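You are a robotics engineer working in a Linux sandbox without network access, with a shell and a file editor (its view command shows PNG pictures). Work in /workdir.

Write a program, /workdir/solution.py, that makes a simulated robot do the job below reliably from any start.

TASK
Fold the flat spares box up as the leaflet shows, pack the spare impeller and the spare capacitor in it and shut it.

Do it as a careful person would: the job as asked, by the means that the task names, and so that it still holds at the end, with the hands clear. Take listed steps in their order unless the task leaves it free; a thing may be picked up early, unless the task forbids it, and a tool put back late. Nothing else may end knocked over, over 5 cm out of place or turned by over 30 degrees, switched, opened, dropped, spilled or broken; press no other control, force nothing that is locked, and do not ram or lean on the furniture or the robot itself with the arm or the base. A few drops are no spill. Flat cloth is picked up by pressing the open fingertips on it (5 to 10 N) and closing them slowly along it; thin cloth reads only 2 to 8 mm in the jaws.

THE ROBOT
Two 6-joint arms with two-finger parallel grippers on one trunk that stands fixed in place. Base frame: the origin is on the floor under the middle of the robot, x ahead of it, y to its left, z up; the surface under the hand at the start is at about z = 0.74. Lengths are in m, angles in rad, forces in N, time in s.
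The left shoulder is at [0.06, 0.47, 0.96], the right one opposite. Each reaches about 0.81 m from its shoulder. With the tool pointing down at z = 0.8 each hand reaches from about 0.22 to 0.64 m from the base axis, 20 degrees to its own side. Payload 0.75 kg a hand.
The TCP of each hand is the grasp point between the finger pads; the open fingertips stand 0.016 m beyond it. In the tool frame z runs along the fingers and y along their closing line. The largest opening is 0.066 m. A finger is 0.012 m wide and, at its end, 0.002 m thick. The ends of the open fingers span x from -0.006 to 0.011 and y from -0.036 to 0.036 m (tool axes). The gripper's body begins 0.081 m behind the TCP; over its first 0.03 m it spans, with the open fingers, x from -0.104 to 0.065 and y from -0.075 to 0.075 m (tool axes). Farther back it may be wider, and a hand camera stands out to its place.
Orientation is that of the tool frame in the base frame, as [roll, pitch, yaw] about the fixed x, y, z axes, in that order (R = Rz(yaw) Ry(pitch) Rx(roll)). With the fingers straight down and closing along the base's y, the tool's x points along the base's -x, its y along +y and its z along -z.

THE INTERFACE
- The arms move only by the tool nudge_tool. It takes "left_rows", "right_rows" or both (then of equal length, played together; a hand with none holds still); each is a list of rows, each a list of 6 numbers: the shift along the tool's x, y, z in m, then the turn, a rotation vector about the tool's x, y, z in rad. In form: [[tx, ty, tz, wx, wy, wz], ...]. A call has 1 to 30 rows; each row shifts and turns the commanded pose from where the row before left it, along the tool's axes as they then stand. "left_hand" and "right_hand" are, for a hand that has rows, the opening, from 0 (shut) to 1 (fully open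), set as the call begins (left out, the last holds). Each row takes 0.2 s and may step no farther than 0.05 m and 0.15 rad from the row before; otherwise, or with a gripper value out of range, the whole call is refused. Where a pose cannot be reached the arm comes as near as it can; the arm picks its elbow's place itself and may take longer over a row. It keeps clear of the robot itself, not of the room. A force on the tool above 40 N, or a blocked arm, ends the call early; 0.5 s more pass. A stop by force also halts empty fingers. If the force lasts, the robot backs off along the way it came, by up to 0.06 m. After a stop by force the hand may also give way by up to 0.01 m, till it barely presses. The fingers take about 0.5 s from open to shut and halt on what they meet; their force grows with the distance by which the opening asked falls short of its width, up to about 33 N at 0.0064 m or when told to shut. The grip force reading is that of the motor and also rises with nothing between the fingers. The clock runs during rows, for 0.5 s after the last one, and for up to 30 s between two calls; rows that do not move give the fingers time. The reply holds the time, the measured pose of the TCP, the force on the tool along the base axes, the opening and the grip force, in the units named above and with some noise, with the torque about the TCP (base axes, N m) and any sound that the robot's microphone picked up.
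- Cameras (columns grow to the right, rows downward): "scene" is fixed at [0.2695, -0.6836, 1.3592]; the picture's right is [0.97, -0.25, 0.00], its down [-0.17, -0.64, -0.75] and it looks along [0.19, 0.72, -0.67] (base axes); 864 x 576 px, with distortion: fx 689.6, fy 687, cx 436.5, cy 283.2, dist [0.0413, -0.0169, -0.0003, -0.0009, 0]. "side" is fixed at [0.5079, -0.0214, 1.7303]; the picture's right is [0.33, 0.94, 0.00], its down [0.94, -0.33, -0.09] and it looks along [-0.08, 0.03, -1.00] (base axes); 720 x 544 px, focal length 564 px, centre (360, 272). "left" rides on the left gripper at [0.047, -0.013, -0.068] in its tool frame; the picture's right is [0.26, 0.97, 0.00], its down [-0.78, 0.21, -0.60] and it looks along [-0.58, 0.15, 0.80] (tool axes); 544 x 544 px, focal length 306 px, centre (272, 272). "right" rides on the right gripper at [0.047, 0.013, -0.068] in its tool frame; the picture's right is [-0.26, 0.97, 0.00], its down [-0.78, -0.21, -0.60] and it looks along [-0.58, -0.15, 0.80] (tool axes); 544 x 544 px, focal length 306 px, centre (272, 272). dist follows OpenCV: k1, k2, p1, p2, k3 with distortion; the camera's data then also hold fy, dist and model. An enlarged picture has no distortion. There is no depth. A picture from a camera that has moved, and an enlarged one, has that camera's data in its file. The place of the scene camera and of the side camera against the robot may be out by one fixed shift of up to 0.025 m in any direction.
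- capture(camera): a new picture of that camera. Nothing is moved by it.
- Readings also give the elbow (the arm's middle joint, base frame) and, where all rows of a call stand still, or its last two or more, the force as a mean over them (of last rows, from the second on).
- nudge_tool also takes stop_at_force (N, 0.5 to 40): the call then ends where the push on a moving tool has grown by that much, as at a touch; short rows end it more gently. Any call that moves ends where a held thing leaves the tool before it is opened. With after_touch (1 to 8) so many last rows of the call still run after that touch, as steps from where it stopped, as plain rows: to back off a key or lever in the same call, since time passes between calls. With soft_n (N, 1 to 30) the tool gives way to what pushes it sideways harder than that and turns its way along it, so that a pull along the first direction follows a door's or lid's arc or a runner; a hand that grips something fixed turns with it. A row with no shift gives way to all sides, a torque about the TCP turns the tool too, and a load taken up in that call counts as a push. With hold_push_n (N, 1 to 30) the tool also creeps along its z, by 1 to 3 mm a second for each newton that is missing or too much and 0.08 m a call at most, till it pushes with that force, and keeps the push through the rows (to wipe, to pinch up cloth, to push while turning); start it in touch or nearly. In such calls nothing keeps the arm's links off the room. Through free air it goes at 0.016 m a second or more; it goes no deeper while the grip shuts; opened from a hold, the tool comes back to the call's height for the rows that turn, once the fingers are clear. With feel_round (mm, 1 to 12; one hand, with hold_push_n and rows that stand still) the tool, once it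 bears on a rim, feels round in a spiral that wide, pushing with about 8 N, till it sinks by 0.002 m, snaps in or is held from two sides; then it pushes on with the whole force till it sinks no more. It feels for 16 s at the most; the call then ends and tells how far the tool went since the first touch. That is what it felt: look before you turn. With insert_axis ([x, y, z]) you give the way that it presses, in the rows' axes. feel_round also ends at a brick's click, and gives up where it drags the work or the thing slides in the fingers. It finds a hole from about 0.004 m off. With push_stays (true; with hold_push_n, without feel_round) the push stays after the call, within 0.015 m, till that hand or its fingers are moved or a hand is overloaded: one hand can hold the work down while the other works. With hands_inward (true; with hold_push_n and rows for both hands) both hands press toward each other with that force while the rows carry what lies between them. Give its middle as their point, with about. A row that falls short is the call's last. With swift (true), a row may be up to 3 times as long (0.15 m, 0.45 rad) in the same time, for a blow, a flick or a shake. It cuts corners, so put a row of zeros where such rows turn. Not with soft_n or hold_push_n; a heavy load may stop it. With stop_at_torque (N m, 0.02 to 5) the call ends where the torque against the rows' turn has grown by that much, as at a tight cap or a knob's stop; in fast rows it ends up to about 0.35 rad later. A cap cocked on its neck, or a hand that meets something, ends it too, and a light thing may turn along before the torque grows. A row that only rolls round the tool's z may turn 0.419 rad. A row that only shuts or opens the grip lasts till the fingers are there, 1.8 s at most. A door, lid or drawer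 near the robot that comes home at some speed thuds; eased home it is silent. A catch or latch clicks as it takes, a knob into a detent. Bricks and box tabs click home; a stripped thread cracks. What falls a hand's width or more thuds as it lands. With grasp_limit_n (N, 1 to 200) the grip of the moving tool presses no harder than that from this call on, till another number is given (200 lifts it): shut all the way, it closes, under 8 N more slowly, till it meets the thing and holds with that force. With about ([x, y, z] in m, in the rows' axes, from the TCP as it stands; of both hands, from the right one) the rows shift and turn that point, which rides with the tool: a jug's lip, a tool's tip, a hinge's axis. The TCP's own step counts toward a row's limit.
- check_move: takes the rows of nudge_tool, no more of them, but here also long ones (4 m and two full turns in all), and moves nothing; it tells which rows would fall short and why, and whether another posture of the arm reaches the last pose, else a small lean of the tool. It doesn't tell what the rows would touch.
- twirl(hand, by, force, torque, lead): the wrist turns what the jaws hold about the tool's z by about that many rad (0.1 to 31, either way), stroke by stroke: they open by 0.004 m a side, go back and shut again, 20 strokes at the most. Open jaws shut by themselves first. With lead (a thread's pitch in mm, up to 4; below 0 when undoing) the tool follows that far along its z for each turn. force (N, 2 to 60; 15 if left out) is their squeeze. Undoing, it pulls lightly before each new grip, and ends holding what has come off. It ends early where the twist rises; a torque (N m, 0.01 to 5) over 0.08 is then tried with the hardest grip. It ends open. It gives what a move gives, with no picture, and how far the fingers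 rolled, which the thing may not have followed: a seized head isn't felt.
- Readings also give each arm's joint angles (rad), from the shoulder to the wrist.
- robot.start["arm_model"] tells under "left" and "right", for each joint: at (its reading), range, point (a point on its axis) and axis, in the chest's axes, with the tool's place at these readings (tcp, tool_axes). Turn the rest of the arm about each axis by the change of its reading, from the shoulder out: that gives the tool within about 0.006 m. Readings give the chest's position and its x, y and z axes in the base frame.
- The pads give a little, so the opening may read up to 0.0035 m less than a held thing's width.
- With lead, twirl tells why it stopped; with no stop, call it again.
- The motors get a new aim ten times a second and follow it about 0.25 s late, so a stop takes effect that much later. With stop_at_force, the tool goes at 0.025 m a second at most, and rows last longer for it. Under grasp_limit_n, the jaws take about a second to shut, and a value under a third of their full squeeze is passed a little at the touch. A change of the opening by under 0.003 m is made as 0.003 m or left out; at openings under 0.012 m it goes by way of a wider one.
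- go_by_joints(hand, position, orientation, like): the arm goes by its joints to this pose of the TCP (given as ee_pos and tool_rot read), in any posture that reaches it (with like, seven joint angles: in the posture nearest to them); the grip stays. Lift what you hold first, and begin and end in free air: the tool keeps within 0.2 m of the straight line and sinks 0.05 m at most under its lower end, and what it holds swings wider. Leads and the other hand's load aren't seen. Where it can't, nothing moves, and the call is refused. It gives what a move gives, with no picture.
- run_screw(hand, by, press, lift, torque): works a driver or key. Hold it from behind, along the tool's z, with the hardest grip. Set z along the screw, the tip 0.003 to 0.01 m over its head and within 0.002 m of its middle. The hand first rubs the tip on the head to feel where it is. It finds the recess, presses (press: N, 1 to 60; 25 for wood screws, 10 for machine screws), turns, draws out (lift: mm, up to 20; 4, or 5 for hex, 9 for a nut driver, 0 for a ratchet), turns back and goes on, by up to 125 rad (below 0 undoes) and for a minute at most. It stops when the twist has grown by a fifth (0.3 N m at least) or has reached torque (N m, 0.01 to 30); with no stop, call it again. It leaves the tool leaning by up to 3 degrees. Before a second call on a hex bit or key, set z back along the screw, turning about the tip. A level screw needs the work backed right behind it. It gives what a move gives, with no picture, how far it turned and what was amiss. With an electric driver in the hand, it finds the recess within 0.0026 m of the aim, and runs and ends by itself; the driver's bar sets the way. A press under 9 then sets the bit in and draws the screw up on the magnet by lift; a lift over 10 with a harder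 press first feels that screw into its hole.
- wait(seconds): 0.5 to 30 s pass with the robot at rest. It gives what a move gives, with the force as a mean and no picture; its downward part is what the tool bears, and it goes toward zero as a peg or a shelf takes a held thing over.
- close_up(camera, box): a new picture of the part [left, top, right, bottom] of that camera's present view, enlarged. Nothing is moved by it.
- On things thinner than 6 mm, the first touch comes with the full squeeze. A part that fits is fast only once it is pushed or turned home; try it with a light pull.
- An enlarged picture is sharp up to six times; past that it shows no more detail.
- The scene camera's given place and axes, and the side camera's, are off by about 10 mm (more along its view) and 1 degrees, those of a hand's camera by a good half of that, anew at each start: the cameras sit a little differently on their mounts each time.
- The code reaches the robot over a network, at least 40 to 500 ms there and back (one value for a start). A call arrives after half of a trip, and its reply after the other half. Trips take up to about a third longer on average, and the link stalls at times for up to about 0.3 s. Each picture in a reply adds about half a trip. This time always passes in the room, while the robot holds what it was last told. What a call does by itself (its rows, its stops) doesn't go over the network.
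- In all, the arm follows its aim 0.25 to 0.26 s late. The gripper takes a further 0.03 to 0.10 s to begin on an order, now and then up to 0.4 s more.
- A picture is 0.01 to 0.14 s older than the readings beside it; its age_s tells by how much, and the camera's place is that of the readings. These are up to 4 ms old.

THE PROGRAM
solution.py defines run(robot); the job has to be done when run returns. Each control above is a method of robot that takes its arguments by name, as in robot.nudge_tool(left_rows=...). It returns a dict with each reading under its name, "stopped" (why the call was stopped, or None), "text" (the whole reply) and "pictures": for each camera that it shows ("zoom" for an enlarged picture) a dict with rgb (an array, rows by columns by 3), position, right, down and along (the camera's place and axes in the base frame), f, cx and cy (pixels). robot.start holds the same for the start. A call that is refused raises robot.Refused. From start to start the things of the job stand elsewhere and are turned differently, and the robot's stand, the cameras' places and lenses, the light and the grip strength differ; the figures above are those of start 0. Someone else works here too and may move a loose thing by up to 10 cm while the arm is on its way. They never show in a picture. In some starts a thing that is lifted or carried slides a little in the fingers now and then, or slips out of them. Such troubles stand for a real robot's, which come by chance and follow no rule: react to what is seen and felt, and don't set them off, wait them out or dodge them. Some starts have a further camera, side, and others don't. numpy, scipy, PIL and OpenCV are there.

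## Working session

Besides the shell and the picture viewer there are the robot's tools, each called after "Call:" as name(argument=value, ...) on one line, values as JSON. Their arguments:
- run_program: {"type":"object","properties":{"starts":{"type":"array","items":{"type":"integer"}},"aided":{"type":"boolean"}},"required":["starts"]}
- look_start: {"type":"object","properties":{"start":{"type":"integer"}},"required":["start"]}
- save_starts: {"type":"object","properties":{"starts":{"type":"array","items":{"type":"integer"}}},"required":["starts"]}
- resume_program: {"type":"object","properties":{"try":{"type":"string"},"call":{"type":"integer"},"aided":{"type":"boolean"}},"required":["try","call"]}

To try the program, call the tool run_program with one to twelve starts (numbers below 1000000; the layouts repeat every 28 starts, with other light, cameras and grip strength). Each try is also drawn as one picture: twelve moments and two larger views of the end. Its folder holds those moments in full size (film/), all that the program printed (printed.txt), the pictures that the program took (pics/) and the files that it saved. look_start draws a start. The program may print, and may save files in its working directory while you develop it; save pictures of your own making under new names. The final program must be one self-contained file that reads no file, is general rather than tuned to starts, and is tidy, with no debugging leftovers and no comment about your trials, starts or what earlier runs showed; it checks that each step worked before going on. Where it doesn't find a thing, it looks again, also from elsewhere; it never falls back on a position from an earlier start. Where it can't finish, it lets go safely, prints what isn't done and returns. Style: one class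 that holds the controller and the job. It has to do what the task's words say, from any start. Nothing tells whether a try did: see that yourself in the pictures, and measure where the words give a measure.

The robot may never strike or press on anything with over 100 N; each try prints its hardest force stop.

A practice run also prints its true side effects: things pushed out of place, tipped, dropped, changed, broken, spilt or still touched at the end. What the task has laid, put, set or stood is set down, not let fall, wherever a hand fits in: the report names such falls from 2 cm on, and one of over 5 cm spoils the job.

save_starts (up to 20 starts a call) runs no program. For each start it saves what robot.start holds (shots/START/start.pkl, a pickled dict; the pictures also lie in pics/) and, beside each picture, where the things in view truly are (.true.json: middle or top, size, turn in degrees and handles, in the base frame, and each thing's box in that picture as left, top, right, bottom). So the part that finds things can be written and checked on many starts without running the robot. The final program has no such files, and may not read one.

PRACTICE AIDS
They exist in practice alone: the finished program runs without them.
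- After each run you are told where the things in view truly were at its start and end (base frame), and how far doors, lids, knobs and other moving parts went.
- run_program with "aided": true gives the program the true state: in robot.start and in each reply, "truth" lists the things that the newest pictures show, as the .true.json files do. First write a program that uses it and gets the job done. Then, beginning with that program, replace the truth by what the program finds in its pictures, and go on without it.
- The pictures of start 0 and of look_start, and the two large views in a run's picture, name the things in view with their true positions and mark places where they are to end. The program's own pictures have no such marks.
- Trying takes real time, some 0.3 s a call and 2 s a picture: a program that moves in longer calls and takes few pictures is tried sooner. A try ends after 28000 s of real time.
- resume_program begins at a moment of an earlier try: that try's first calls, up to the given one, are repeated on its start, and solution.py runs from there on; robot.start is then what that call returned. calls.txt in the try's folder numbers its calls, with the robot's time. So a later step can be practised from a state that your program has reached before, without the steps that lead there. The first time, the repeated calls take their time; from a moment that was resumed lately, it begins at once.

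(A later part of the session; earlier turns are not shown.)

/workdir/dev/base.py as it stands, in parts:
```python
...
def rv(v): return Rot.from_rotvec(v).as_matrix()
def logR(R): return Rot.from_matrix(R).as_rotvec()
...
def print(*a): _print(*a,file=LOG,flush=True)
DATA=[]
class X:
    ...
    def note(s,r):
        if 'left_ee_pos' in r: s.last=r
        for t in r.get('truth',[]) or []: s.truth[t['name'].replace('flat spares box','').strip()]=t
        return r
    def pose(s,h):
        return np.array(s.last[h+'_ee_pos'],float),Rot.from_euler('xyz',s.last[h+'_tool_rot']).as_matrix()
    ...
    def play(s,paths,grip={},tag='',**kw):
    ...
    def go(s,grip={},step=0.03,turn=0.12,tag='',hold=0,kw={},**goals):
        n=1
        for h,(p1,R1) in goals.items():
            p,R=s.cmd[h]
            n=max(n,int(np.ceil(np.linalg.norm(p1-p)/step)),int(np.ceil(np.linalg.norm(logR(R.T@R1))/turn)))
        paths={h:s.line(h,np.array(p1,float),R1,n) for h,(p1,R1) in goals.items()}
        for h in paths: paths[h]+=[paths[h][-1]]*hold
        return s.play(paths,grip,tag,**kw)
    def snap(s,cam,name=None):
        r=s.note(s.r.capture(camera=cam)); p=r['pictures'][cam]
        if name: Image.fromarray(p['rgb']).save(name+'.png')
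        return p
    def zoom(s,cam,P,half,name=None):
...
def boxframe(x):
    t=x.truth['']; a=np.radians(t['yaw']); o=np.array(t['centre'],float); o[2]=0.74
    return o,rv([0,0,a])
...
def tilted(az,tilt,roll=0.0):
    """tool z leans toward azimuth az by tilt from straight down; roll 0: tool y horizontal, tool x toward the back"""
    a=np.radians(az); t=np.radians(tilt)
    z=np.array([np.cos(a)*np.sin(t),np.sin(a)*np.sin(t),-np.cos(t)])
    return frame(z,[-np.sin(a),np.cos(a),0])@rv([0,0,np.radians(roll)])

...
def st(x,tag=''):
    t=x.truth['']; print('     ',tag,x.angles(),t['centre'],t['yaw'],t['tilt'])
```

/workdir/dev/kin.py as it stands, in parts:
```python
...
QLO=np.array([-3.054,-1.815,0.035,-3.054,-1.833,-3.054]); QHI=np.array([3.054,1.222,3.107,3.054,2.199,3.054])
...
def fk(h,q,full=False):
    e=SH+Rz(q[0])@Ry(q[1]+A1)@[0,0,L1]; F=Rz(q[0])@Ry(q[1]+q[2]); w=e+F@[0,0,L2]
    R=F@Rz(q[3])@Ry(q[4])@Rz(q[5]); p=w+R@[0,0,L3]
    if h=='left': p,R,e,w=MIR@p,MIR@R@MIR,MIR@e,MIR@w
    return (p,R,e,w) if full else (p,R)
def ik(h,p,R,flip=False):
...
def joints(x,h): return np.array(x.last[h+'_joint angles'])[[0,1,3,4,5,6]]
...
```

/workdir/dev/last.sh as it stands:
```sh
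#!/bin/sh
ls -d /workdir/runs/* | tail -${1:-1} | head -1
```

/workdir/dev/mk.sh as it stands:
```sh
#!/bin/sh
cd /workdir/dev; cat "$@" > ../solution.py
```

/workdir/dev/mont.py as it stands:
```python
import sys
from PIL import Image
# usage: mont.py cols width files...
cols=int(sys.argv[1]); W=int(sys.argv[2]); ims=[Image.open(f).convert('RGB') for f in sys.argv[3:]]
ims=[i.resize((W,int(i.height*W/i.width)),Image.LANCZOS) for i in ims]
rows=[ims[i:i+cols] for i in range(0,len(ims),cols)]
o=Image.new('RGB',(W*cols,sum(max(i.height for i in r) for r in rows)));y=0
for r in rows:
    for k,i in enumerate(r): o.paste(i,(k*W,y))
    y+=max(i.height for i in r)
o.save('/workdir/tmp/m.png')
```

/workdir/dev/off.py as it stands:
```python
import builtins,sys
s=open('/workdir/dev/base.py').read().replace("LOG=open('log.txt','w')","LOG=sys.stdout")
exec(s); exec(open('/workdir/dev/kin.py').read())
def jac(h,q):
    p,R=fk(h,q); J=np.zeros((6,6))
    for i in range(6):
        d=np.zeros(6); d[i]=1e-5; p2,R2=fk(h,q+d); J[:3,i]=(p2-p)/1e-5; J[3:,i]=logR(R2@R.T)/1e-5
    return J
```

```bash
cd /workdir/dev; python3 - <<'E'
exec(open('/workdir/dev/off.py').read())
D=pickle.load(open('/workdir/runs/008_start4/data.pkl','rb'))
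for r,cmd,tag in D:
    if r['stopped']: print(r['stopped']); print([k for k in r])
print(D[2][0]['left_force'],D[2][0]['left_torque'],D[1][0]['left_force'],D[1][0]['left_torque'])
E
cat > e5.py <<'E'
def run(robot):
    x=X(robot)
    rng=np.random.default_rng(1)
    poses={'left':[(np.array([0.36,0.14,0.87]),tilted(-50,15,0)),(np.array([0.36,0.25,0.85]),tilted(-90,20,90))],
           'right':[(np.array([0.40,-0.12,0.87]),tilted(50,20,0)),(np.array([0.33,-0.25,0.85]),tilted(90,20,-90))]}
    for k in range(2):
        x.go(left=poses['left'][k],right=poses['right'][k],tag='pose')
        q0={h:ik(h,*poses[h][k]) for h in H}
        for j in range(6):
            for s in (0.05,0.03,0.01,-0.01,-0.05,0):
                d=np.zeros(6); d[j]=s*(1 if j<3 else 2)
                x.go(**{h:fk(h,q0[h]+d) for h in H},tag=f'k{k}j{j} {s}',step=0.01,turn=0.04)
                if s in (0.05,-0.05) and k==0:
                    for h in H: p=x.snap(h); pickle.dump((p,x.last[h+'_ee_pos'],x.last[h+'_tool_rot']),open(f'c_{h}_{k}_{j}_{s}.pkl','wb'))
E
./mk.sh base.py kin.py e5.py
```

```text
stopped in row 3 (left hand): the force on the tool changed by as much as was asked; the commanded pose now lies on the row's line, as far along as the tool got
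['stopped', 'clock', 'left_ee_pos', 'left_tool_rot', 'left_force', 'left_torque', 'left_finger_gap', 'left_finger_force', 'left_joint angles', 'left_elbow', 'right_ee_pos', 'right_tool_rot', 'right_force', 'right_torque', 'right_finger_gap', 'right_finger_force', 'right_joint angles', 'right_elbow', "left joints allow a turn about the tool's z of", 'chest position', 'chest axes', 'stopped in row 3 (left hand)', 'truth']
stopped in row 4 (right hand): the force on the tool changed by as much as was asked; the commanded pose now lies on the row's line, as far along as the tool got
['stopped', 'clock', 'left_ee_pos', 'left_tool_rot', 'left_force', 'left_torque', 'left_finger_gap', 'left_finger_force', 'left_joint angles', 'left_elbow', 'right_ee_pos', 'right_tool_rot', 'right_force', 'right_torque', 'right_finger_gap', 'right_finger_force', 'right_joint angles', 'right_elbow', "right joints allow a turn about the tool's z of", 'chest position', 'chest axes', 'stopped in row 4 (right hand)', 'truth']
[-0.6, 1.2, 2.0] [0.12, 0.18, -0.02] [-15.0, 10.0, -0.1] [-0.16, -0.15, 0.01]
```

Call:
run_program(starts=[0])

```text
start 0: the program ran to its end; ended at 96 s after 98 calls; force stops 0; side effects: none; picture: runs/009_start0/film.png
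truly, at the start (base frame, m): flat spares box middle [0.456, -0.031, 0.741], turned 10.0 degrees; spare impeller middle [0.522, -0.322, 0.752], turned 36.0 degrees; flat spares box inside top [0.456, -0.029, 0.743], turned 10.0 degrees; spare capacitor middle [0.493, 0.332, 0.752], turned 87.0 degrees; flat spares box left lid wing middle [0.315, 0.146, 0.741], turned to 0.0 degrees (shut 90.0, open 0.0); flat spares box left back ear middle [0.321, 0.047, 0.741], turned to 0.0 degrees (shut 90.0, open 0.0); flat spares box lid middle [0.424, 0.161, 0.741], turned to 0.0 degrees (shut 90.0, open 0.0); flat spares box back wall middle [0.439, 0.068, 0.741], turned to -0.0 degrees (shut 90.0, open 0.0); flat spares box left front ear middle [0.355, -0.152, 0.741], turned to -0.0 degrees (shut 90.0, open 0.0); flat spares box left side middle [0.338, -0.051, 0.741], turned to 0.0 degrees (shut 90.0, open 0.0); flat spares box lid flap middle [0.409, 0.251, 0.741], turned to 0.0 degrees (shut 90.0, open 0.0); flat spares box front wall middle [0.473, -0.13, 0.741], turned to -0.0 degrees (shut 90.0, open 0.0); flat spares box wall top middle [0.477, -0.157, 0.741], turned to -0.0 degrees (shut 90.0, open 0.0); flat spares box inner wall middle [0.482, -0.183, 0.741], turned to 0.0 degrees (shut 90.0, open 0.0); flat spares box right lid wing middle [0.531, 0.183, 0.741], turned to 0.0 degrees (shut 90.0, open 0.0); flat spares box right back ear middle [0.558, 0.087, 0.741], turned to 0.0 degrees (shut 90.0, open 0.0)
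truly, at the end (base frame, m): flat spares box middle [0.456, -0.031, 0.741], turned 10.0 degrees; spare impeller middle [0.522, -0.322, 0.752], turned 36.0 degrees; flat spares box inside top [0.456, -0.029, 0.743], turned 10.0 degrees; spare capacitor middle [0.493, 0.332, 0.752], turned 87.0 degrees; flat spares box lid flap middle [0.409, 0.251, 0.741], turned to 0.0 degrees (shut 90.0, open 0.0); flat spares box left front ear middle [0.355, -0.152, 0.741], turned to -0.0 degrees (shut 90.0, open 0.0); flat spares box lid middle [0.424, 0.161, 0.741], turned to 0.0 degrees (shut 90.0, open 0.0); flat spares box left lid wing middle [0.315, 0.146, 0.741], turned to 0.0 degrees (shut 90.0, open 0.0); flat spares box inner wall middle [0.482, -0.183, 0.741], turned to 0.0 degrees (shut 90.0, open 0.0); flat spares box wall top middle [0.477, -0.157, 0.741], turned to -0.0 degrees (shut 90.0, open 0.0); flat spares box right lid wing middle [0.531, 0.183, 0.741], turned to 0.0 degrees (shut 90.0, open 0.0); flat spares box front wall middle [0.473, -0.13, 0.741], turned to -0.0 degrees (shut 90.0, open 0.0); flat spares box back wall middle [0.439, 0.068, 0.741], turned to -0.0 degrees (shut 90.0, open 0.0); flat spares box left side middle [0.338, -0.051, 0.741], turned to 0.0 degrees (shut 90.0, open 0.0); flat spares box left back ear middle [0.321, 0.047, 0.741], turned to 0.0 degrees (shut 90.0, open 0.0); flat spares box right back ear middle [0.558, 0.087, 0.741], turned to 0.0 degrees (shut 90.0, open 0.0)
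truly, parts that move: flat spares box left lid wing turns from 90 (shut) to 0 (open) degrees: 0 at the start, 0 to 0 on the way, 0 at the end; flat spares box left back ear turns from 90 (shut) to 0 (open) degrees: 0 at the start, 0 to 0 on the way, 0 at the end; flat spares box lid turns from 90 (shut) to 0 (open) degrees: 0 at the start, 0 to 0 on the way, 0 at the end; flat spares box back wall turns from 90 (shut) to 0 (open) degrees: -0 at the start, -0 to -0 on the way, -0 at the end; flat spares box left front ear turns from 90 (shut) to 0 (open) degrees: -0 at the start, -0 to -0 on the way, -0 at the end; flat spares box left side turns from 90 (shut) to 0 (open) degrees: 0 at the start, 0 to 0 on the way, 0 at the end; flat spares box lid flap turns from 90 (shut) to 0 (open) degrees: 0 at the start, 0 to 0 on the way, 0 at the end; flat spares box front wall turns from 90 (shut) to 0 (open) degrees: -0 at the start, -0 to -0 on the way, -0 at the end
```

```bash
cd $(/workdir/dev/last.sh); python3 - <<'E'
exec(open('/workdir/dev/off.py').read())
D=pickle.load(open('data.pkl','rb'))
for h in H:
  for k in range(2):
    for j in range(6):
        E=[]
        for r,cmd,tag in D:
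            if tag.startswith(f'k{k}j{j}'):
                q=ik(h,np.array(r[h+'_ee_pos']),Rot.from_euler('xyz',r[h+'_tool_rot']).as_matrix()); qc=ik(h,*cmd[h])
                E.append(q-qc)
        E=np.round(np.array(E)*1000).astype(int)
        print(h[0],k,j,E[:,j],'others last',E[-1],np.round(qc,2) if j==0 else '')
E
```

```text
l 0 0 [-2  5  3  1  1 -7] others last [-7 10 -2  7  1 -7] [ 0.83  0.3   1.86  0.02  0.72 -0.06]
l 0 1 [-17   3  22  25  24 -15] others last [ -1 -15  -2   0   0  -2] 
l 0 2 [-9  4  3  4  5 -8] others last [ -1 -11  -8   2   0   0] 
l 0 3 [-6  9  6  6  4 -1] others last [  0 -10  -4  -1   1  -1] 
l 0 4 [-4 10  6 14 13 -3] others last [ 0 -8 -4  1 -3  2] 
l 0 5 [  2  12   9  12   4 -12] others last [  0  -6  -5   2   3 -12] 
l 1 0 [-2  5  9  6  8 -2] others last [-2 13 -4  8  1 -6] [ 0.47  0.19  2.13  0.48  0.72 -3.03]
l 1 1 [-14   8  23  22  23 -14] others last [  1 -14  -2  11   2  -9] 
l 1 2 [-11   6   6   6   8 -10] others last [  1 -11 -10  13   3  -9] 
l 1 3 [ 6 17 16 14 17 11] others last [  0  -8  -4  11   3 -12] 
l 1 4 [-8  7  7 12  8  0] others last [  0  -7  -3  14   0 -10] 
l 1 5 [-12   1   8   0  62  41] others last [12 -7 -5 -8  5 41] 
r 0 0 [-4 -1  3  1  1 -1] others last [ -1 -10  -2   5   5  -6] [ 0.79  0.37  1.76  0.05  0.66 -0.12]
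r 0 1 [-14   6  25  27  28 -16] others last [ -2 -16   2   6   0  -2] 
r 0 2 [-5  5 11  5  8 -5] others last [-1 -9 -5  5  3 -4] 
r 0 3 [ 2 11  7 11 18 -4] others last [-1 -8 -1 -4  3 -4] 
r 0 4 [-9 12 10 10 14 -5] others last [-1 -6  0  5 -5 -4] 
r 0 5 [-12   0  -4  -6   4 -13] others last [ -1  -6   2   8  -2 -13] 
r 1 0 [-9  0  2 -1 -2 -3] others last [-3 13  0 11  3 -9] [ 0.51  0.13  2.23  0.5   0.67 -3.01]
r 1 1 [-18   3  19  18  17 -16] others last [ -3 -16   0  10   5  -8] 
r 1 2 [-4 10  7 11 11 -1] others last [ -2 -11  -1  11   2 -12] 
r 1 3 [ 4  9 17 11 17  8] others last [ -2  -9   1   8   1 -15] 
r 1 4 [-4 11 13  9  7 -8] others last [ -3  -9   2  13  -8 -21] 
r 1 5 [-21  -6   0 -11  61  51] others last [  9  -8   0 -16   5  51] 
```

```bash
cd $(/workdir/dev/last.sh); python3 - <<'E'
exec(open('/workdir/dev/off.py').read())
D=pickle.load(open('data.pkl','rb'))+pickle.load(open('../007_start0/data.pkl','rb'))[:2] if 0 else pickle.load(open('data.pkl','rb'))
for h in H:
    E=[];T=[]
    for r,cmd,tag in D:
        if tag.startswith('k1j5'): continue
        q=ik(h,np.array(r[h+'_ee_pos']),Rot.from_euler('xyz',r[h+'_tool_rot']).as_matrix()); qc=ik(h,*cmd[h])
        E.append(q-qc); T.append(jac(h,q).T@np.r_[r[h+'_force'],r[h+'_torque']])
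    E=np.array(E);T=np.array(T)
    A=np.c_[E,np.ones(len(E))]
    c=np.linalg.lstsq(A,T,rcond=None)[0]
    print(h); print(np.round(c.T,1)); print('res',np.std(T-A@c,0),'std',np.std(T,0))
E
```

```text
left
[[ 36.4  -4.1  31.2  -5.5   0.2  -1.7   0. ]
 [ 43.4  46.3 119.3  -9.8  18.3   1.2   0.3]
 [ 60.  -44.2 276.8 -37.7  68.2  -6.8   0.5]
 [  5.7   0.9 -15.8  10.5  -3.    6.1  -0.1]
 [ 16.7 -41.5 127.1 -18.2  52.1  -3.1   0.2]
 [ -0.7  -0.3   1.4   6.5   0.8   7.5  -0. ]]
res [0.2638 0.3385 0.7367 0.092  0.2798 0.0298] std [0.2971 0.7674 1.445  0.1223 0.8238 0.0405]
right
[[ 42.4  -9.3  27.7 -12.4   0.1 -12.8   0. ]
 [ 25.4  52.6 110.9   1.8  18.2  -9.   -0.2]
 [ 36.9 -29.  250.7  -2.7  74.3  24.9  -0.3]
 [ 11.6  -0.1 -14.7  12.9  -5.    3.4  -0. ]
 [ 14.8 -36.  114.4  -0.9  52.7  15.7  -0.2]
 [  3.3  -0.3  -0.5   6.3   0.6   4.4  -0. ]]
res [0.2424 0.3584 0.7942 0.0877 0.3047 0.0321] std [0.3023 0.782  1.3715 0.1167 0.7572 0.0388]
```

```bash
cd /workdir/dev; cat > ctl.py <<'E'
PLAY=np.array([0.004,0.018,0.007,0.006,0.007,0.009]); SAG=np.array([0,0.005,0,0.004,0.003,0])
KP=np.array([60.,230,227,12,45,10])
def jac(h,q):
    p,R=fk(h,q); J=np.zeros((6,6))
    for i in range(6):
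        d=np.zeros(6); d[i]=1e-5; p2,R2=fk(h,q+d); J[:3,i]=(p2-p)/1e-5; J[3:,i]=logR(R2@R.T)/1e-5
    return J
def ikn(h,p,R,near):
    best=None
    for f in (False,True):
        q=ik(h,p,R,f)
        if q is None: raise RuntimeError(f'out of reach {h} {p}')
        for j in (3,5): q[j]+=2*np.pi*np.round((near[j]-q[j])/(2*np.pi))
        if best is None or np.abs(q-near).sum()<np.abs(best-near).sum(): best=q
    return best
class C(X):
    """tip: point held in the tool frame; aim: wished joints; force: wished push in base axes"""
    def __init__(s,robot):
        super().__init__(robot)
        s.q={h:ikn(h,*s.cmd[h],joints(s,h)) for h in H}; s.way={h:np.zeros(6) for h in H}
        s.tip={h:np.array([0,0,0.016]) for h in H}; s.force={h:np.zeros(3) for h in H}
    def aim(s,h):
        p,R=fk(h,s.q[h]); return p+R@s.tip[h],R
    def at(s,h):
        p,R=s.pose(h); return p+R@s.tip[h]
    def follow(s,qs,force={},grip={},tag='',**kw):
        paths={}
        for h,Q in qs.items():
            out=[]; f0=s.force[h]; f1=np.array(force.get(h,f0),float)
            for k,q in enumerate(Q):
                s.way[h]=np.clip(s.way[h]+(q-s.q[h])/0.002,-1,1); s.q[h]=q
                f=f0+(f1-f0)*(k+1)/len(Q)
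                qc=q+s.way[h]*PLAY-SAG+(jac(h,q)[:3].T@f)/KP
                if np.any(qc<QLO) or np.any(qc>QHI): print('LIMIT',h,qc)
                out.append(fk(h,qc))
            s.force[h]=f1; paths[h]=out
        n=max(len(v) for v in paths.values())
        for h in paths: paths[h]+=[paths[h][-1]]*(n-len(paths[h]))
        # split rows that are too long
        cur={h:s.cmd[h] for h in paths}; out={h:[] for h in paths}
        for k in range(n):
            m=max(max(np.linalg.norm(paths[h][k][0]-cur[h][0])/0.048,np.linalg.norm(logR(cur[h][1].T@paths[h][k][1]))/0.145) for h in paths); m=max(1,int(np.ceil(m)))
            for h in paths:
                (p,R),(p1,R1)=cur[h],paths[h][k]; w=logR(R.T@R1)
                out[h]+=[(p+(p1-p)*i/m,R@rv(w*i/m)) for i in range(1,m+1)]; cur[h]=paths[h][k]
        r=s.play(out,grip,tag,**kw)
        if r['stopped']:
            for h in qs: s.q[h]=ikn(h,*s.pose(h),joints(s,h)); s.way[h]=np.zeros(6); s.force[h]=np.zeros(3)
        return r
    def show(s,hs,tag=''):
        r=s.last
        DATA.append(({k:v for k,v in r.items() if k not in('pictures','text')},dict(s.cmd),tag,dict(s.q))); pickle.dump(DATA,open('data.pkl','wb'))
        for h in hs:
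            p=s.at(h); q,Q=s.aim(h); loc=getattr(s,'loc',None)
            a,e=(p,p-q) if loc is None else (loc[1].T@(p-loc[0]),loc[1].T@(p-q))
            print(f"{r['clock']:.0f} {tag} {h[0]}",np.round(a*1000,1),'e',np.round(e*1000,1),'F',np.round(r[h+'_force']).astype(int),'g',round(r[h+'_finger_gap']*1000,1),'q',np.round(r[h+'_joint angles'],2)[[0,1,3,4,5,6]])
        ex=[l for l in r['text'].split('\n') if not l.startswith(('left_','right_','left joints','right joints','chest','clock','stops so','stopped in'))]
        if ex: print('   TEXT',ex)
    def mv(s,step=0.02,turn=0.1,hold=0,force={},grip={},tag='',kw={},**goals):
        """goals: hand=(point,R) or a list of these"""
        goals={h:(g if isinstance(g,list) else [g]) for h,g in goals.items()}
        qs={h:[] for h in goals}; cur={h:s.aim(h) for h in goals}; near=dict(s.q)
        for k in range(max(len(g) for g in goals.values())):
            nxt={h:g[min(k,len(g)-1)] for h,g in goals.items()}
            nxt={h:(np.array(p,float),cur[h][1] if R is None else R) for h,(p,R) in nxt.items()}
            n=max(max(1,int(np.ceil(np.linalg.norm(nxt[h][0]-cur[h][0])/step)),int(np.ceil(np.linalg.norm(logR(cur[h][1].T@nxt[h][1]))/turn))) for h in goals)
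            for h in goals:
                (p,R),(p1,R1)=cur[h],nxt[h]; w=logR(R.T@R1)
                for i in range(1,n+1):
                    Q=R@rv(w*i/n); near[h]=ikn(h,p+(p1-p)*i/n-Q@s.tip[h],Q,near[h]); qs[h].append(near[h])
            cur=nxt
        for h in qs: qs[h]+=[qs[h][-1]]*hold
        return s.follow(qs,force,grip,tag,**kw)
    def jmv(s,grip={},tag='j',flip={},**goals):
        q1={h:ik(h,p-R@s.tip[h],R,flip.get(h,False)) for h,(p,R) in goals.items()}
        n=int(max(np.max(np.abs(q1[h]-s.q[h])/[0.06,0.06,0.08,0.12,0.12,0.14]) for h in goals))+1
        return s.follow({h:[s.q[h]+(q1[h]-s.q[h])*i/n for i in range(1,n+1)] for h in goals},{h:np.zeros(3) for h in goals},grip,tag)
    def land(s,hs,depth=0.006):
        """lower till the tips stall; aims are put at the touch height"""
        todo=list(hs)
        for i in range(6):
            s.mv(step=0.004,tag='land',**{h:(np.r_[s.aim(h)[0][:2],min(s.aim(h)[0][2]-0.004,0.742)],None) for h in todo})
            for h in list(todo):
                if s.at(h)[2]-s.aim(h)[0][2]>0.004:
                    todo.remove(h)
            if not todo: break
        return {h:s.at(h)[2] for h in hs}
    def setz(s,h,z,f):
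        """put the aim back at the touch height without unloading the joints"""
        p,R=s.aim(h); s.q[h]=ikn(h,np.r_[p[:2],z]-R@s.tip[h],R,s.q[h]); s.force[h]=np.array([0,0,-f],float)
E
cat > e4.py <<'E'
def run(robot):
    x=C(robot); o,B=boxframe(x); x.loc=(o,B)
    W=lambda a,b,c: o+B@np.array([a,b,c])/1000
    RL=tilted(33+180,8,90); RR=tilted(33,8,90); Y=45
    x.jmv(left=(W(160,Y,120),RL),right=(W(-160,Y,120),RR),grip={'left':0,'right':0})
    def both(a,z,tag,**k): x.mv(left=(W(a,Y,z+zl),RL),right=(W(-a,Y,z+zr),RR),tag=tag,**k); st(x)
    zl=zr=0
    both(160,20,'over')
    z=x.land(H)
    for h in H: x.setz(h,z[h],2)
    zl=z['left']*1000-740; zr=z['right']*1000-740
    for a in (148,142,136): both(a,0,f'x{a}',step=0.004)
    x.zoom('scene',W(0,Y,20),0.17,'s0')
    for h in H: x.force[h]=np.zeros(3)
    for a,z in ((135,5),(134,12),(131,22),(126,30),(120,37),(110,42),(100,43),(90,41)):
        both(a,z,f'a{a}',step=0.003)
        if a in (131,110,90): x.zoom('scene',W(0,Y,20),0.17,f's{a}')
    both(150,80,'up')
    for i in range(3): x.note(robot.wait(seconds=3)); x.snap('scene'); st(x)
E
./mk.sh base.py kin.py ctl.py e4.py
```

```text
(no output)
```

Call:
run_program(starts=[4], aided=true)

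```text
start 4: the program ran to its end; ended at 42 s after 26 calls; force stops 0; side effects: none; picture: runs/010_start4/film.png
truly, at the start (base frame, m): flat spares box middle [0.402, 0.002, 0.741], turned 33.0 degrees; spare impeller middle [0.652, -0.211, 0.752], turned -87.0 degrees; flat spares box inside top [0.401, 0.003, 0.743], turned 33.0 degrees; spare capacitor middle [0.52, 0.293, 0.752], turned 132.0 degrees; flat spares box right lid wing middle [0.385, 0.228, 0.741], turned to 0.0 degrees (shut 90.0, open 0.0); flat spares box lid middle [0.295, 0.165, 0.741], turned to -0.0 degrees (shut 90.0, open 0.0); flat spares box right back ear middle [0.448, 0.151, 0.741], turned to 0.0 degrees (shut 90.0, open 0.0); flat spares box lid flap middle [0.245, 0.241, 0.741], turned to 0.0 degrees (shut 90.0, open 0.0); flat spares box back wall middle [0.347, 0.086, 0.741], turned to -0.0 degrees (shut 90.0, open 0.0); flat spares box left lid wing middle [0.202, 0.107, 0.741], turned to 0.0 degrees (shut 90.0, open 0.0); flat spares box right side middle [0.503, 0.068, 0.741], turned to 0.0 degrees (shut 90.0, open 0.0); flat spares box left back ear middle [0.247, 0.019, 0.741], turned to 0.0 degrees (shut 90.0, open 0.0); flat spares box left side middle [0.302, -0.064, 0.741], turned to 0.0 degrees (shut 90.0, open 0.0); flat spares box right front ear middle [0.559, -0.018, 0.741], turned to -0.0 degrees (shut 90.0, open 0.0); flat spares box front wall middle [0.458, -0.082, 0.741], turned to -0.0 degrees (shut 90.0, open 0.0); flat spares box wall top middle [0.472, -0.104, 0.741], turned to -0.0 degrees (shut 90.0, open 0.0)
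truly, at the end (base frame, m): flat spares box middle [0.402, 0.002, 0.741], turned 33.0 degrees; spare impeller middle [0.652, -0.211, 0.752], turned -87.0 degrees; flat spares box inside top [0.401, 0.003, 0.743], turned 33.0 degrees; spare capacitor middle [0.52, 0.293, 0.752], turned 132.0 degrees; flat spares box right side middle [0.503, 0.068, 0.741], turned to 0.0 degrees (shut 90.0, open 0.0); flat spares box right back ear middle [0.448, 0.151, 0.741], turned to 0.0 degrees (shut 90.0, open 0.0); flat spares box left side middle [0.302, -0.064, 0.741], turned to 0.0 degrees (shut 90.0, open 0.0); flat spares box left back ear middle [0.247, 0.019, 0.741], turned to 0.0 degrees (shut 90.0, open 0.0); flat spares box right front ear middle [0.559, -0.018, 0.741], turned to -0.0 degrees (shut 90.0, open 0.0); flat spares box right lid wing middle [0.385, 0.228, 0.741], turned to 0.0 degrees (shut 90.0, open 0.0); flat spares box left front ear middle [0.358, -0.15, 0.741], turned to -0.0 degrees (shut 90.0, open 0.0); flat spares box back wall middle [0.347, 0.086, 0.741], turned to -0.0 degrees (shut 90.0, open 0.0); flat spares box left lid wing middle [0.202, 0.107, 0.741], turned to 0.0 degrees (shut 90.0, open 0.0); flat spares box front wall middle [0.458, -0.082, 0.741], turned to -0.0 degrees (shut 90.0, open 0.0); flat spares box lid middle [0.295, 0.165, 0.741], turned to -0.0 degrees (shut 90.0, open 0.0); flat spares box wall top middle [0.472, -0.104, 0.741], turned to -0.0 degrees (shut 90.0, open 0.0)
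truly, parts that move: flat spares box right lid wing turns from 90 (shut) to 0 (open) degrees: 0 at the start, 0 to 0 on the way, 0 at the end; flat spares box lid turns from 90 (shut) to 0 (open) degrees: -0 at the start, -0 to -0 on the way, -0 at the end; flat spares box right back ear turns from 90 (shut) to 0 (open) degrees: 0 at the start, 0 to 0 on the way, 0 at the end; flat spares box lid flap turns from 90 (shut) to 0 (open) degrees: 0 at the start, 0 to 0 on the way, 0 at the end; flat spares box back wall turns from 90 (shut) to 0 (open) degrees: -0 at the start, -0 to -0 on the way, -0 at the end; flat spares box left lid wing turns from 90 (shut) to 0 (open) degrees: 0 at the start, 0 to 0 on the way, 0 at the end; flat spares box right side turns from 90 (shut) to 0 (open) degrees: 0 at the start, 0 to 0 on the way, 0 at the end; flat spares box left back ear turns from 90 (shut) to 0 (open) degrees: 0 at the start, 0 to 0 on the way, 0 at the end
```

```bash
cd $(/workdir/dev/last.sh); cat log.txt | sed 's/ q \[.*//' | cut -c1-200; python3 ../../dev/mont.py 2 600 s0.png s131.png s110.png s90.png
```

```text
8 j l [160.4  46.3 118.4] e [ 0.4  1.3 -1.6] F [-8  5  1] g 0.0
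8 j r [-161.2   36.8  106.2] e [ -1.2  -8.2 -13.8] F [-1 -3  1] g 0.0
10 over l [161.1  43.4  17.5] e [ 1.1 -1.6 -2.5] F [ 5 -3  2] g 0.0
10 over r [-161.    39.    18.5] e [-1.  -6.  -1.5] F [1 3 3] g 0.0
   TEXT ["right hand out of reach, approached as far as the arm can: row 6 (row 6: the arm would meet the robot's body; short by 0.009 m and 0.0 rad)"]
       {} [0.402, 0.002, 0.741] 33.0 0
11 land l [161.3  43.7  10.5] e [ 1.3 -1.3  8.5] F [ 4 -2  3] g 0.0
11 land r [-161.1   38.8   17.7] e [-1.1 -6.2 15.7] F [2 3 3] g 0.0
   TEXT ["right hand out of reach, approached as far as the arm can: row 2 (row 2: the arm would meet the robot's body; short by 0.004 m and 0.0 rad)"]
12 x148 l [145.9  45.5  11.1] e [-2.1  0.5  0.6] F [ 17 -13  -4] g 0.0
12 x148 r [-153.6   35.6   25.9] e [-5.6 -9.4  8.3] F [-4 -8  1] g 0.0
       {} [0.402, 0.002, 0.741] 33.0 0
14 x142 l [140.9  46.3  10.9] e [-1.1  1.3  0.4] F [ 18 -11  -3] g 0.0
14 x142 r [-146.6   36.3   29.3] e [-4.6 -8.7 11.7] F [ -5 -10   2] g 0.0
       {} [0.402, 0.002, 0.741] 33.0 0
15 x136 l [134.8  46.   10.7] e [-1.2  1.   0.2] F [ 17 -12  -4] g 0.0
15 x136 r [-140.    36.8   28.4] e [-4.  -8.2 10.8] F [ -5 -10   2] g 0.0
       {} [0.402, 0.002, 0.741] 33.0 0
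17 a135 l [131.8  48.3  18.1] e [-3.2  3.3  2.6] F [ 8 -6 -2] g 0.0
17 a135 r [-136.5   37.9   35.1] e [-1.5 -7.1 12.5] F [-1 -2 -6] g 0.0
       {} [0.402, 0.002, 0.741] 33.0 0
18 a134 l [131.1  47.3  24.6] e [-2.9  2.3  2.1] F [ 5 -3 -4] g 0.0
18 a134 r [-135.7   38.1   43. ] e [-1.7 -6.9 13.4] F [-1 -2 -5] g 0.0
       {} [0.402, 0.002, 0.741] 33.0 0
20 a131 l [128.6  46.3  35.3] e [-2.4  1.3  2.8] F [ 9 -6 -4] g 0.0
20 a131 r [-133.    38.3   52.6] e [-2.  -6.7 13. ] F [-1 -2 -4] g 0.0
       {} [0.402, 0.002, 0.741] 33.0 0
22 a126 l [124.7  44.9  43.5] e [-1.3 -0.1  3. ] F [ 14 -11  -3] g 0.0
22 a126 r [-127.6   38.7   60.9] e [-1.6 -6.3 13.3] F [-1 -2 -5] g 0.0
       {} [0.402, 0.002, 0.741] 33.0 0
23 a120 l [119.2  44.3  52.7] e [-0.8 -0.7  5.2] F [ 14 -11  -4] g 0.0
23 a120 r [-122.2   39.    68.3] e [-2.2 -6.  13.7] F [-2 -4 -5] g 0.0
       {} [0.402, 0.002, 0.741] 33.0 0
25 a110 l [109.2  43.5  57.7] e [-0.8 -1.5  5.2] F [ 15 -12  -3] g 0.0
25 a110 r [-112.5   38.8   73.2] e [-2.5 -6.2 13.6] F [ -5 -10   0] g 0.0
       {} [0.402, 0.002, 0.741] 33.0 0
27 a100 l [99.3 43.5 58.4] e [-0.7 -1.5  4.9] F [ 15 -14  -2] g 0.0
27 a100 r [-102.6   38.6   73.7] e [-2.6 -6.4 13.1] F [ -7 -12   1] g 0.0
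       {} [0.402, 0.002, 0.741] 33.0 0
28 a90 l [89.7 42.8 56.3] e [-0.3 -2.2  4.8] F [ 14 -13  -3] g 0.0
28 a90 r [-91.9  38.8  71.7] e [-1.9 -6.2 13.1] F [ -6 -11  -1] g 0.0
       {} [0.402, 0.002, 0.741] 33.0 0
30 up l [152.2  44.8  98.4] e [ 2.2 -0.2  8. ] F [-16  12  -2] g 0.0
30 up r [-147.    42.2  111.9] e [ 3.  -2.8 14.2] F [ 5 10 -3] g 0.0
       {} [0.402, 0.002, 0.741] 33.0 0
       {} [0.402, 0.002, 0.741] 33.0 0
       {} [0.402, 0.002, 0.741] 33.0 0
       {} [0.402, 0.002, 0.741] 33.0 0
```

View /workdir/tmp/m.png

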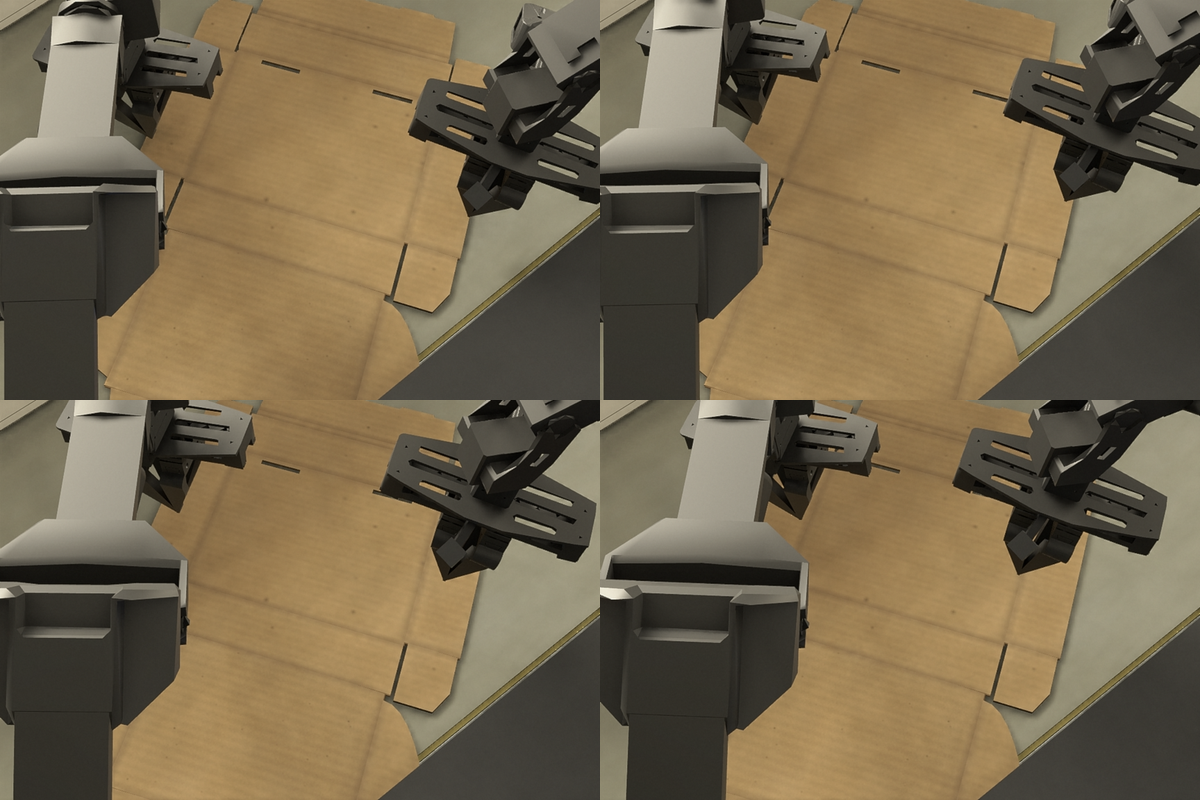

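```bash
cd /workdir/dev; python3 - <<'E'
s=open('ctl.py').read()
s=s.replace("""        if r['stopped']:
            for h in qs: s.q[h]=ikn(h,*s.pose(h),joints(s,h)); s.way[h]=np.zeros(6); s.force[h]=np.zeros(3)
        return r
""","""        if r['stopped']:
            for h in qs: s.q[h]=ikn(h,*s.pose(h),joints(s,h)); s.way[h]=np.zeros(6); s.force[h]=np.zeros(3)
        if 'out of reach' in r['text']: raise SystemExit('short')
        return r
    def sync(s,h,lift=0.0):
        p,R=s.pose(h); p=p+[0,0,lift]
        s.note(s.r.go_by_joints(hand=h,position=list(map(float,p)),orientation=list(map(float,Rot.from_matrix(R).as_euler('xyz'))),like=list(map(float,s.last[h+'_joint angles']))))
        s.cmd[h]=(p,R); s.q[h]=ikn(h,p,R,joints(s,h)); s.way[h]=np.zeros(6); s.force[h]=np.zeros(3); s.show([h],'sync')
""")
s=s.replace("for h in H}\n    def aim","for h in H}\n        for h in H: s.sync(h)\n    def aim")
open('ctl.py','w').write(s)
s=open('e4.py').read()
s=s.replace("RL=tilted(33+180,8,90); RR=tilted(33,8,90); Y=45","RL=rv(B[:,0]*np.radians(-16))@tilted(33+180,6,90); RR=tilted(33,6,90); Y=30")
s=s.replace("    for i in range(3): x.note(robot.wait(seconds=3)); x.snap('scene'); st(x)","    for i in range(2): x.note(robot.wait(seconds=5)); x.snap('scene'); st(x)")
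open('e4.py','w').write(s)
E
./mk.sh base.py kin.py ctl.py e4.py
```

```text
(no output)
```

Call:
run_program(starts=[11], aided=true)

```text
start 11: the program ran to its end; ended at 42 s after 27 calls; force stops 1, the hardest at 43 N; side effects: none; picture: runs/011_start11/film.png
truly, at the start (base frame, m): flat spares box middle [0.429, 0.008, 0.741], turned 33.0 degrees; spare impeller middle [0.508, -0.303, 0.752], turned -179.0 degrees; flat spares box inside top [0.428, 0.009, 0.743], turned 33.0 degrees; spare capacitor middle [0.515, 0.335, 0.752], turned 176.0 degrees; flat spares box left side middle [0.328, -0.057, 0.741], turned to 0.0 degrees (shut 90.0, open 0.0); flat spares box left front ear middle [0.383, -0.143, 0.741], turned to -0.0 degrees (shut 90.0, open 0.0); flat spares box right lid wing middle [0.415, 0.234, 0.741], turned to 0.0 degrees (shut 90.0, open 0.0); flat spares box lid middle [0.324, 0.172, 0.741], turned to -0.0 degrees (shut 90.0, open 0.0); flat spares box right back ear middle [0.477, 0.156, 0.741], turned to 0.0 degrees (shut 90.0, open 0.0); flat spares box back wall middle [0.375, 0.092, 0.741], turned to -0.0 degrees (shut 90.0, open 0.0); flat spares box lid flap middle [0.276, 0.248, 0.741], turned to 0.0 degrees (shut 90.0, open 0.0); flat spares box left back ear middle [0.275, 0.027, 0.741], turned to 0.0 degrees (shut 90.0, open 0.0); flat spares box front wall middle [0.483, -0.077, 0.741], turned to -0.0 degrees (shut 90.0, open 0.0); flat spares box wall top middle [0.498, -0.1, 0.741], turned to -0.0 degrees (shut 90.0, open 0.0); flat spares box inner wall middle [0.512, -0.122, 0.741], turned to -0.0 degrees (shut 90.0, open 0.0); flat spares box right side middle [0.531, 0.072, 0.741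], turned to 0.0 degrees (shut 90.0, open 0.0)
truly, at the end (base frame, m): flat spares box middle [0.431, 0.012, 0.742], turned 34.0 degrees; spare impeller middle [0.508, -0.303, 0.752], turned -179.0 degrees; flat spares box inside top [0.43, 0.013, 0.743], turned 34.0 degrees; spare capacitor middle [0.515, 0.335, 0.752], turned 176.0 degrees; flat spares box right side middle [0.531, 0.078, 0.742], turned to -0.0 degrees (shut 90.0, open 0.0); flat spares box left side middle [0.331, -0.055, 0.742], turned to -0.0 degrees (shut 90.0, open 0.0); flat spares box right back ear middle [0.475, 0.161, 0.742], turned to 0.0 degrees (shut 90.0, open 0.0); flat spares box left back ear middle [0.276, 0.028, 0.742], turned to 0.1 degrees (shut 90.0, open 0.0); flat spares box left front ear middle [0.388, -0.14, 0.742], turned to 0.0 degrees (shut 90.0, open 0.0); flat spares box right front ear middle [0.587, -0.007, 0.742], turned to 0.0 degrees (shut 90.0, open 0.0); flat spares box back wall middle [0.375, 0.095, 0.742], turned to -0.0 degrees (shut 90.0, open 0.0); flat spares box right lid wing middle [0.412, 0.237, 0.742], turned to 0.0 degrees (shut 90.0, open 0.0); flat spares box left lid wing middle [0.229, 0.116, 0.742], turned to 0.0 degrees (shut 90.0, open 0.0); flat spares box front wall middle [0.486, -0.072, 0.742], turned to -0.0 degrees (shut 90.0, open 0.0); flat spares box wall top middle [0.501, -0.094, 0.742], turned to -0.0 degrees (shut 90.0, open 0.0); flat spares box lid middle [0.322, 0.174, 0.742], turned to 0.0 degrees (shut 90.0, open 0.0)
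truly, parts that move: flat spares box left side turns from 90 (shut) to 0 (open) degrees: 0 at the start, 0 to 0 on the way, -0 at the end; flat spares box left front ear turns from 90 (shut) to 0 (open) degrees: -0 at the start, -0 to -0 on the way, 0 at the end; flat spares box right lid wing turns from 90 (shut) to 0 (open) degrees: 0 at the start, 0 to 0 on the way, 0 at the end; flat spares box lid turns from 90 (shut) to 0 (open) degrees: -0 at the start, -0 to -0 on the way, 0 at the end; flat spares box right back ear turns from 90 (shut) to 0 (open) degrees: 0 at the start, 0 to 0 on the way, 0 at the end; flat spares box back wall turns from 90 (shut) to 0 (open) degrees: -0 at the start, -0.1 to -0 on the way, -0 at the end; flat spares box lid flap turns from 90 (shut) to 0 (open) degrees: 0 at the start, 0 to 0 on the way, 0 at the end; flat spares box left back ear turns from 90 (shut) to 0 (open) degrees: 0 at the start, 0 to 0.1 on the way, 0.1 at the end
```

```bash
cd $(/workdir/dev/last.sh); cat log.txt | sed 's/ q \[.*//' | cut -c1-200; python3 ../../dev/mont.py 2 600 s0.png s131.png s110.png s90.png
```

```text
1 sync l [402.8 208.6 982.7] e [-0.   0.3 -0.9] F [0 0 3] g 66.0
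2 sync r [ 337.8 -104.8  978.7] e [-0.  -0.2 -1.6] F [0 0 3] g 66.0
6 j l [160.2  32.4 106.9] e [  0.2   2.4 -13.1] F [-11   7   1] g 0.0
6 j r [-161.6   28.2  110.9] e [-1.6 -1.8 -9.1] F [1 1 4] g 0.0
8 over l [158.2  35.3   6.3] e [ -1.8   5.3 -13.7] F [-2 -1  3] g 0.0
8 over r [-164.4   29.    11.3] e [-4.4 -1.  -8.7] F [0 0 2] g 0.0
       {} [0.429, 0.008, 0.741] 33.0 0
10 land l [159.1  35.1   0.8] e [-0.9  5.1 -1.2] F [-17  11  18] g 0.0
10 land r [-164.5   28.7    3.5] e [-4.5 -1.3  1.5] F [-5 -8 27] g 0.0
11 land l [160.   33.9   0.8] e [-0.   3.9  2.8] F [-16  13  24] g 0.0
11 land r [-164.2   28.6    3.3] e [-4.2 -1.4  5.3] F [ -8 -15  35] g 0.0
12 land l [160.1  33.4   0.9] e [0.1 3.4 6.9] F [-22  14  24] g 0.0
STOP stopped in row 4 (right hand): the force on the tool passed its limit at 43 N (the readings are from after the
13 x148 l [159.3  32.9   2.4] e [11.3  2.9  1.5] F [-9  6  1] g 0.0
13 x148 r [-160.8   28.9    4. ] e [-12.8  -1.1   0.7] F [5 8 2] g 0.0
       {} [0.429, 0.008, 0.741] 33.0 0
15 x142 l [150.4  30.2   1.5] e [8.4 0.2 0.6] F [14 -5 -1] g 0.0
15 x142 r [-146.9   30.3    3.9] e [-4.9  0.3  0.6] F [ -8 -11   6] g 0.3
       {} [0.429, 0.008, 0.741] 33.0 0
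16 x136 l [147.1  30.6   1.7] e [11.1  0.6  0.8] F [17 -6  1] g 0.0
16 x136 r [-143.7   30.8    3.8] e [-7.7  0.8  0.5] F [-10 -16  10] g 0.0
       {} [0.431, 0.009, 0.742] 33.0 0
17 a135 l [146.   34.6   1.9] e [11.   4.6 -4. ] F [16 -4 -3] g 0.0
17 a135 r [-144.4   31.1    4.7] e [-9.4  1.1 -3.5] F [-6 -6 -5] g 0.0
       {} [0.429, 0.011, 0.742] 33.0 0
19 a134 l [135.4  32.6   5.9] e [ 1.4  2.6 -6.9] F [12 -8 -6] g 0.0
19 a134 r [-138.8   30.    12.1] e [-4.8 -0.  -3.2] F [-1 -2 -5] g 0.0
       {} [0.431, 0.012, 0.742] 34.0 0
20 a131 l [132.5  32.6  16.5] e [ 1.5  2.6 -6.4] F [13 -8 -5] g 0.0
20 a131 r [-135.8   28.3   20.8] e [-4.8 -1.7 -4.5] F [-1 -2 -5] g 0.0
       {} [0.431, 0.012, 0.742] 34.0 0
22 a126 l [127.3  33.1  23.6] e [ 1.3  3.1 -7.3] F [10 -7 -6] g 0.0
22 a126 r [-130.3   28.8   28.8] e [-4.3 -1.2 -4.5] F [-1 -2 -6] g 0.0
       {} [0.431, 0.012, 0.742] 34.0 0
24 a120 l [120.9  32.   31.3] e [ 0.9  2.  -6.5] F [13 -8 -5] g 0.0
24 a120 r [-124.7   29.4   36. ] e [-4.7 -0.6 -4.3] F [-3 -5 -3] g 0.0
       {} [0.431, 0.012, 0.742] 34.0 0
25 a110 l [112.1  31.2  36.9] e [ 2.1  1.2 -6. ] F [13 -9 -5] g 0.0
25 a110 r [-113.8   29.9   44.3] e [-3.8 -0.1 -1. ] F [ -7 -10   1] g 0.0
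       {} [0.431, 0.012, 0.742] 34.0 0
27 a100 l [102.3  30.6  38.5] e [ 2.3  0.6 -5.4] F [ 13 -10  -4] g 0.0
27 a100 r [-103.8   29.8   44.5] e [-3.8 -0.2 -1.8] F [ -6 -11   0] g 0.0
       {} [0.431, 0.012, 0.742] 34.0 0
28 a90 l [92.4 30.6 37. ] e [ 2.4  0.6 -4.9] F [13 -8 -4] g 0.0
28 a90 r [-93.7  29.9  42.2] e [-3.7 -0.1 -2.1] F [ -7 -11   0] g 0.0
       {} [0.431, 0.012, 0.742] 34.0 0
30 up l [152.7  31.4  80.8] e [ 2.7  1.4 -0.1] F [-13   8   1] g 0.0
30 up r [-151.4   30.2   81.3] e [-1.4  0.2 -2. ] F [ 5 10 -3] g 0.0
       {} [0.431, 0.012, 0.742] 34.0 0
       {} [0.431, 0.012, 0.742] 34.0 0
       {} [0.431, 0.012, 0.742] 34.0 0
```

View /workdir/tmp/m.png

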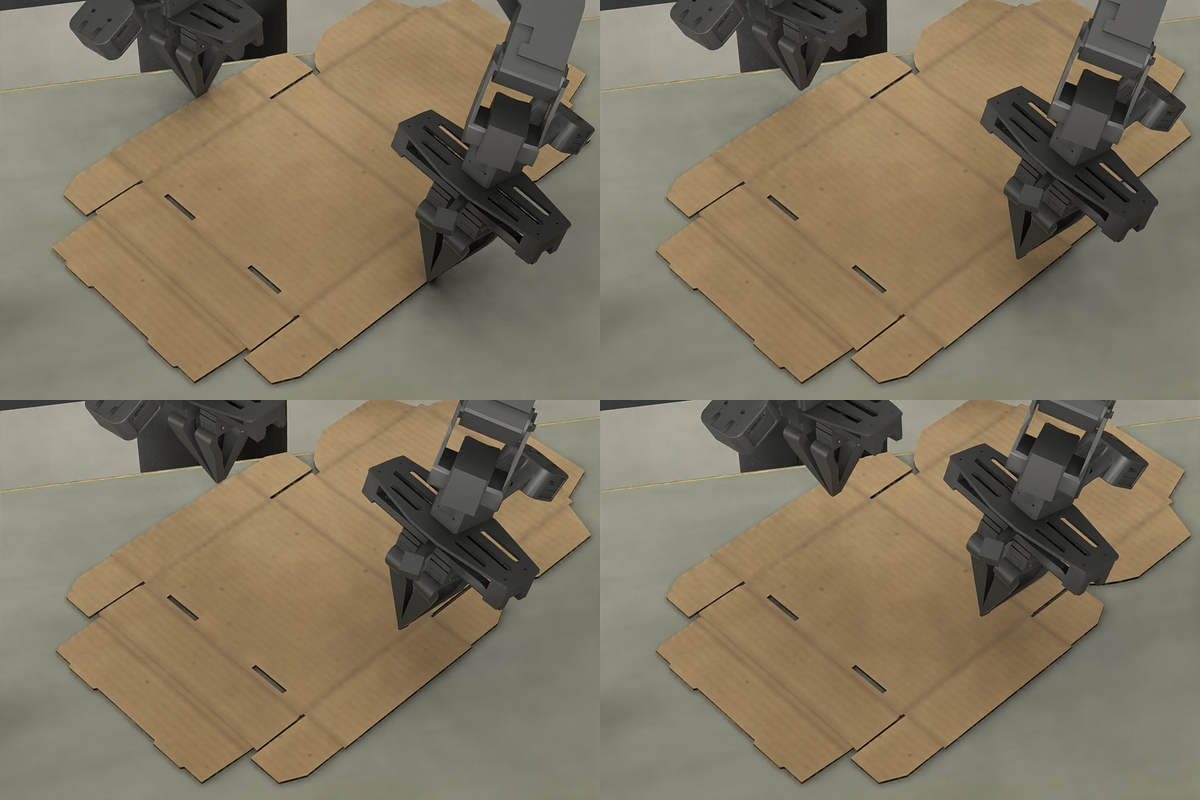

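```bash
cd /workdir; python3 - <<'E'
import pickle,numpy as np,cv2
from PIL import Image
S=400 # px per m
X,Y=np.meshgrid(np.arange(0.85,0.05,-1/S),np.arange(0.55,-0.55,-1/S),indexing='ij')
tiles=[]
for i in range(20):
    c=pickle.load(open(f'shots/{i}/start.pkl','rb'))['pictures']['side']
    P=np.stack([X,Y,np.full_like(X,0.742)],-1)-c['position']; d=P@c['along']
    u=c['cx']+c['f']*(P@c['right'])/d; v=c['cy']+c['f']*(P@c['down'])/d
    t=cv2.remap(c['rgb'],u.astype('f4'),v.astype('f4'),cv2.INTER_LINEAR)
    for x in (0.2,0.3,0.6,0.7): 
        r=int((0.85-x)*S); t[r,::6]=(255,0,0)
    t[::6,int(0.55*S)]=(255,0,0)
    cv2.putText(t,str(i),(5,20),0,0.7,(255,255,0),2); tiles.append(t)
Image.fromarray(np.vstack([np.hstack(tiles[r*4:r*4+4]) for r in range(5)])).save('tmp/m.png')
E
```

```text
(no output)
```

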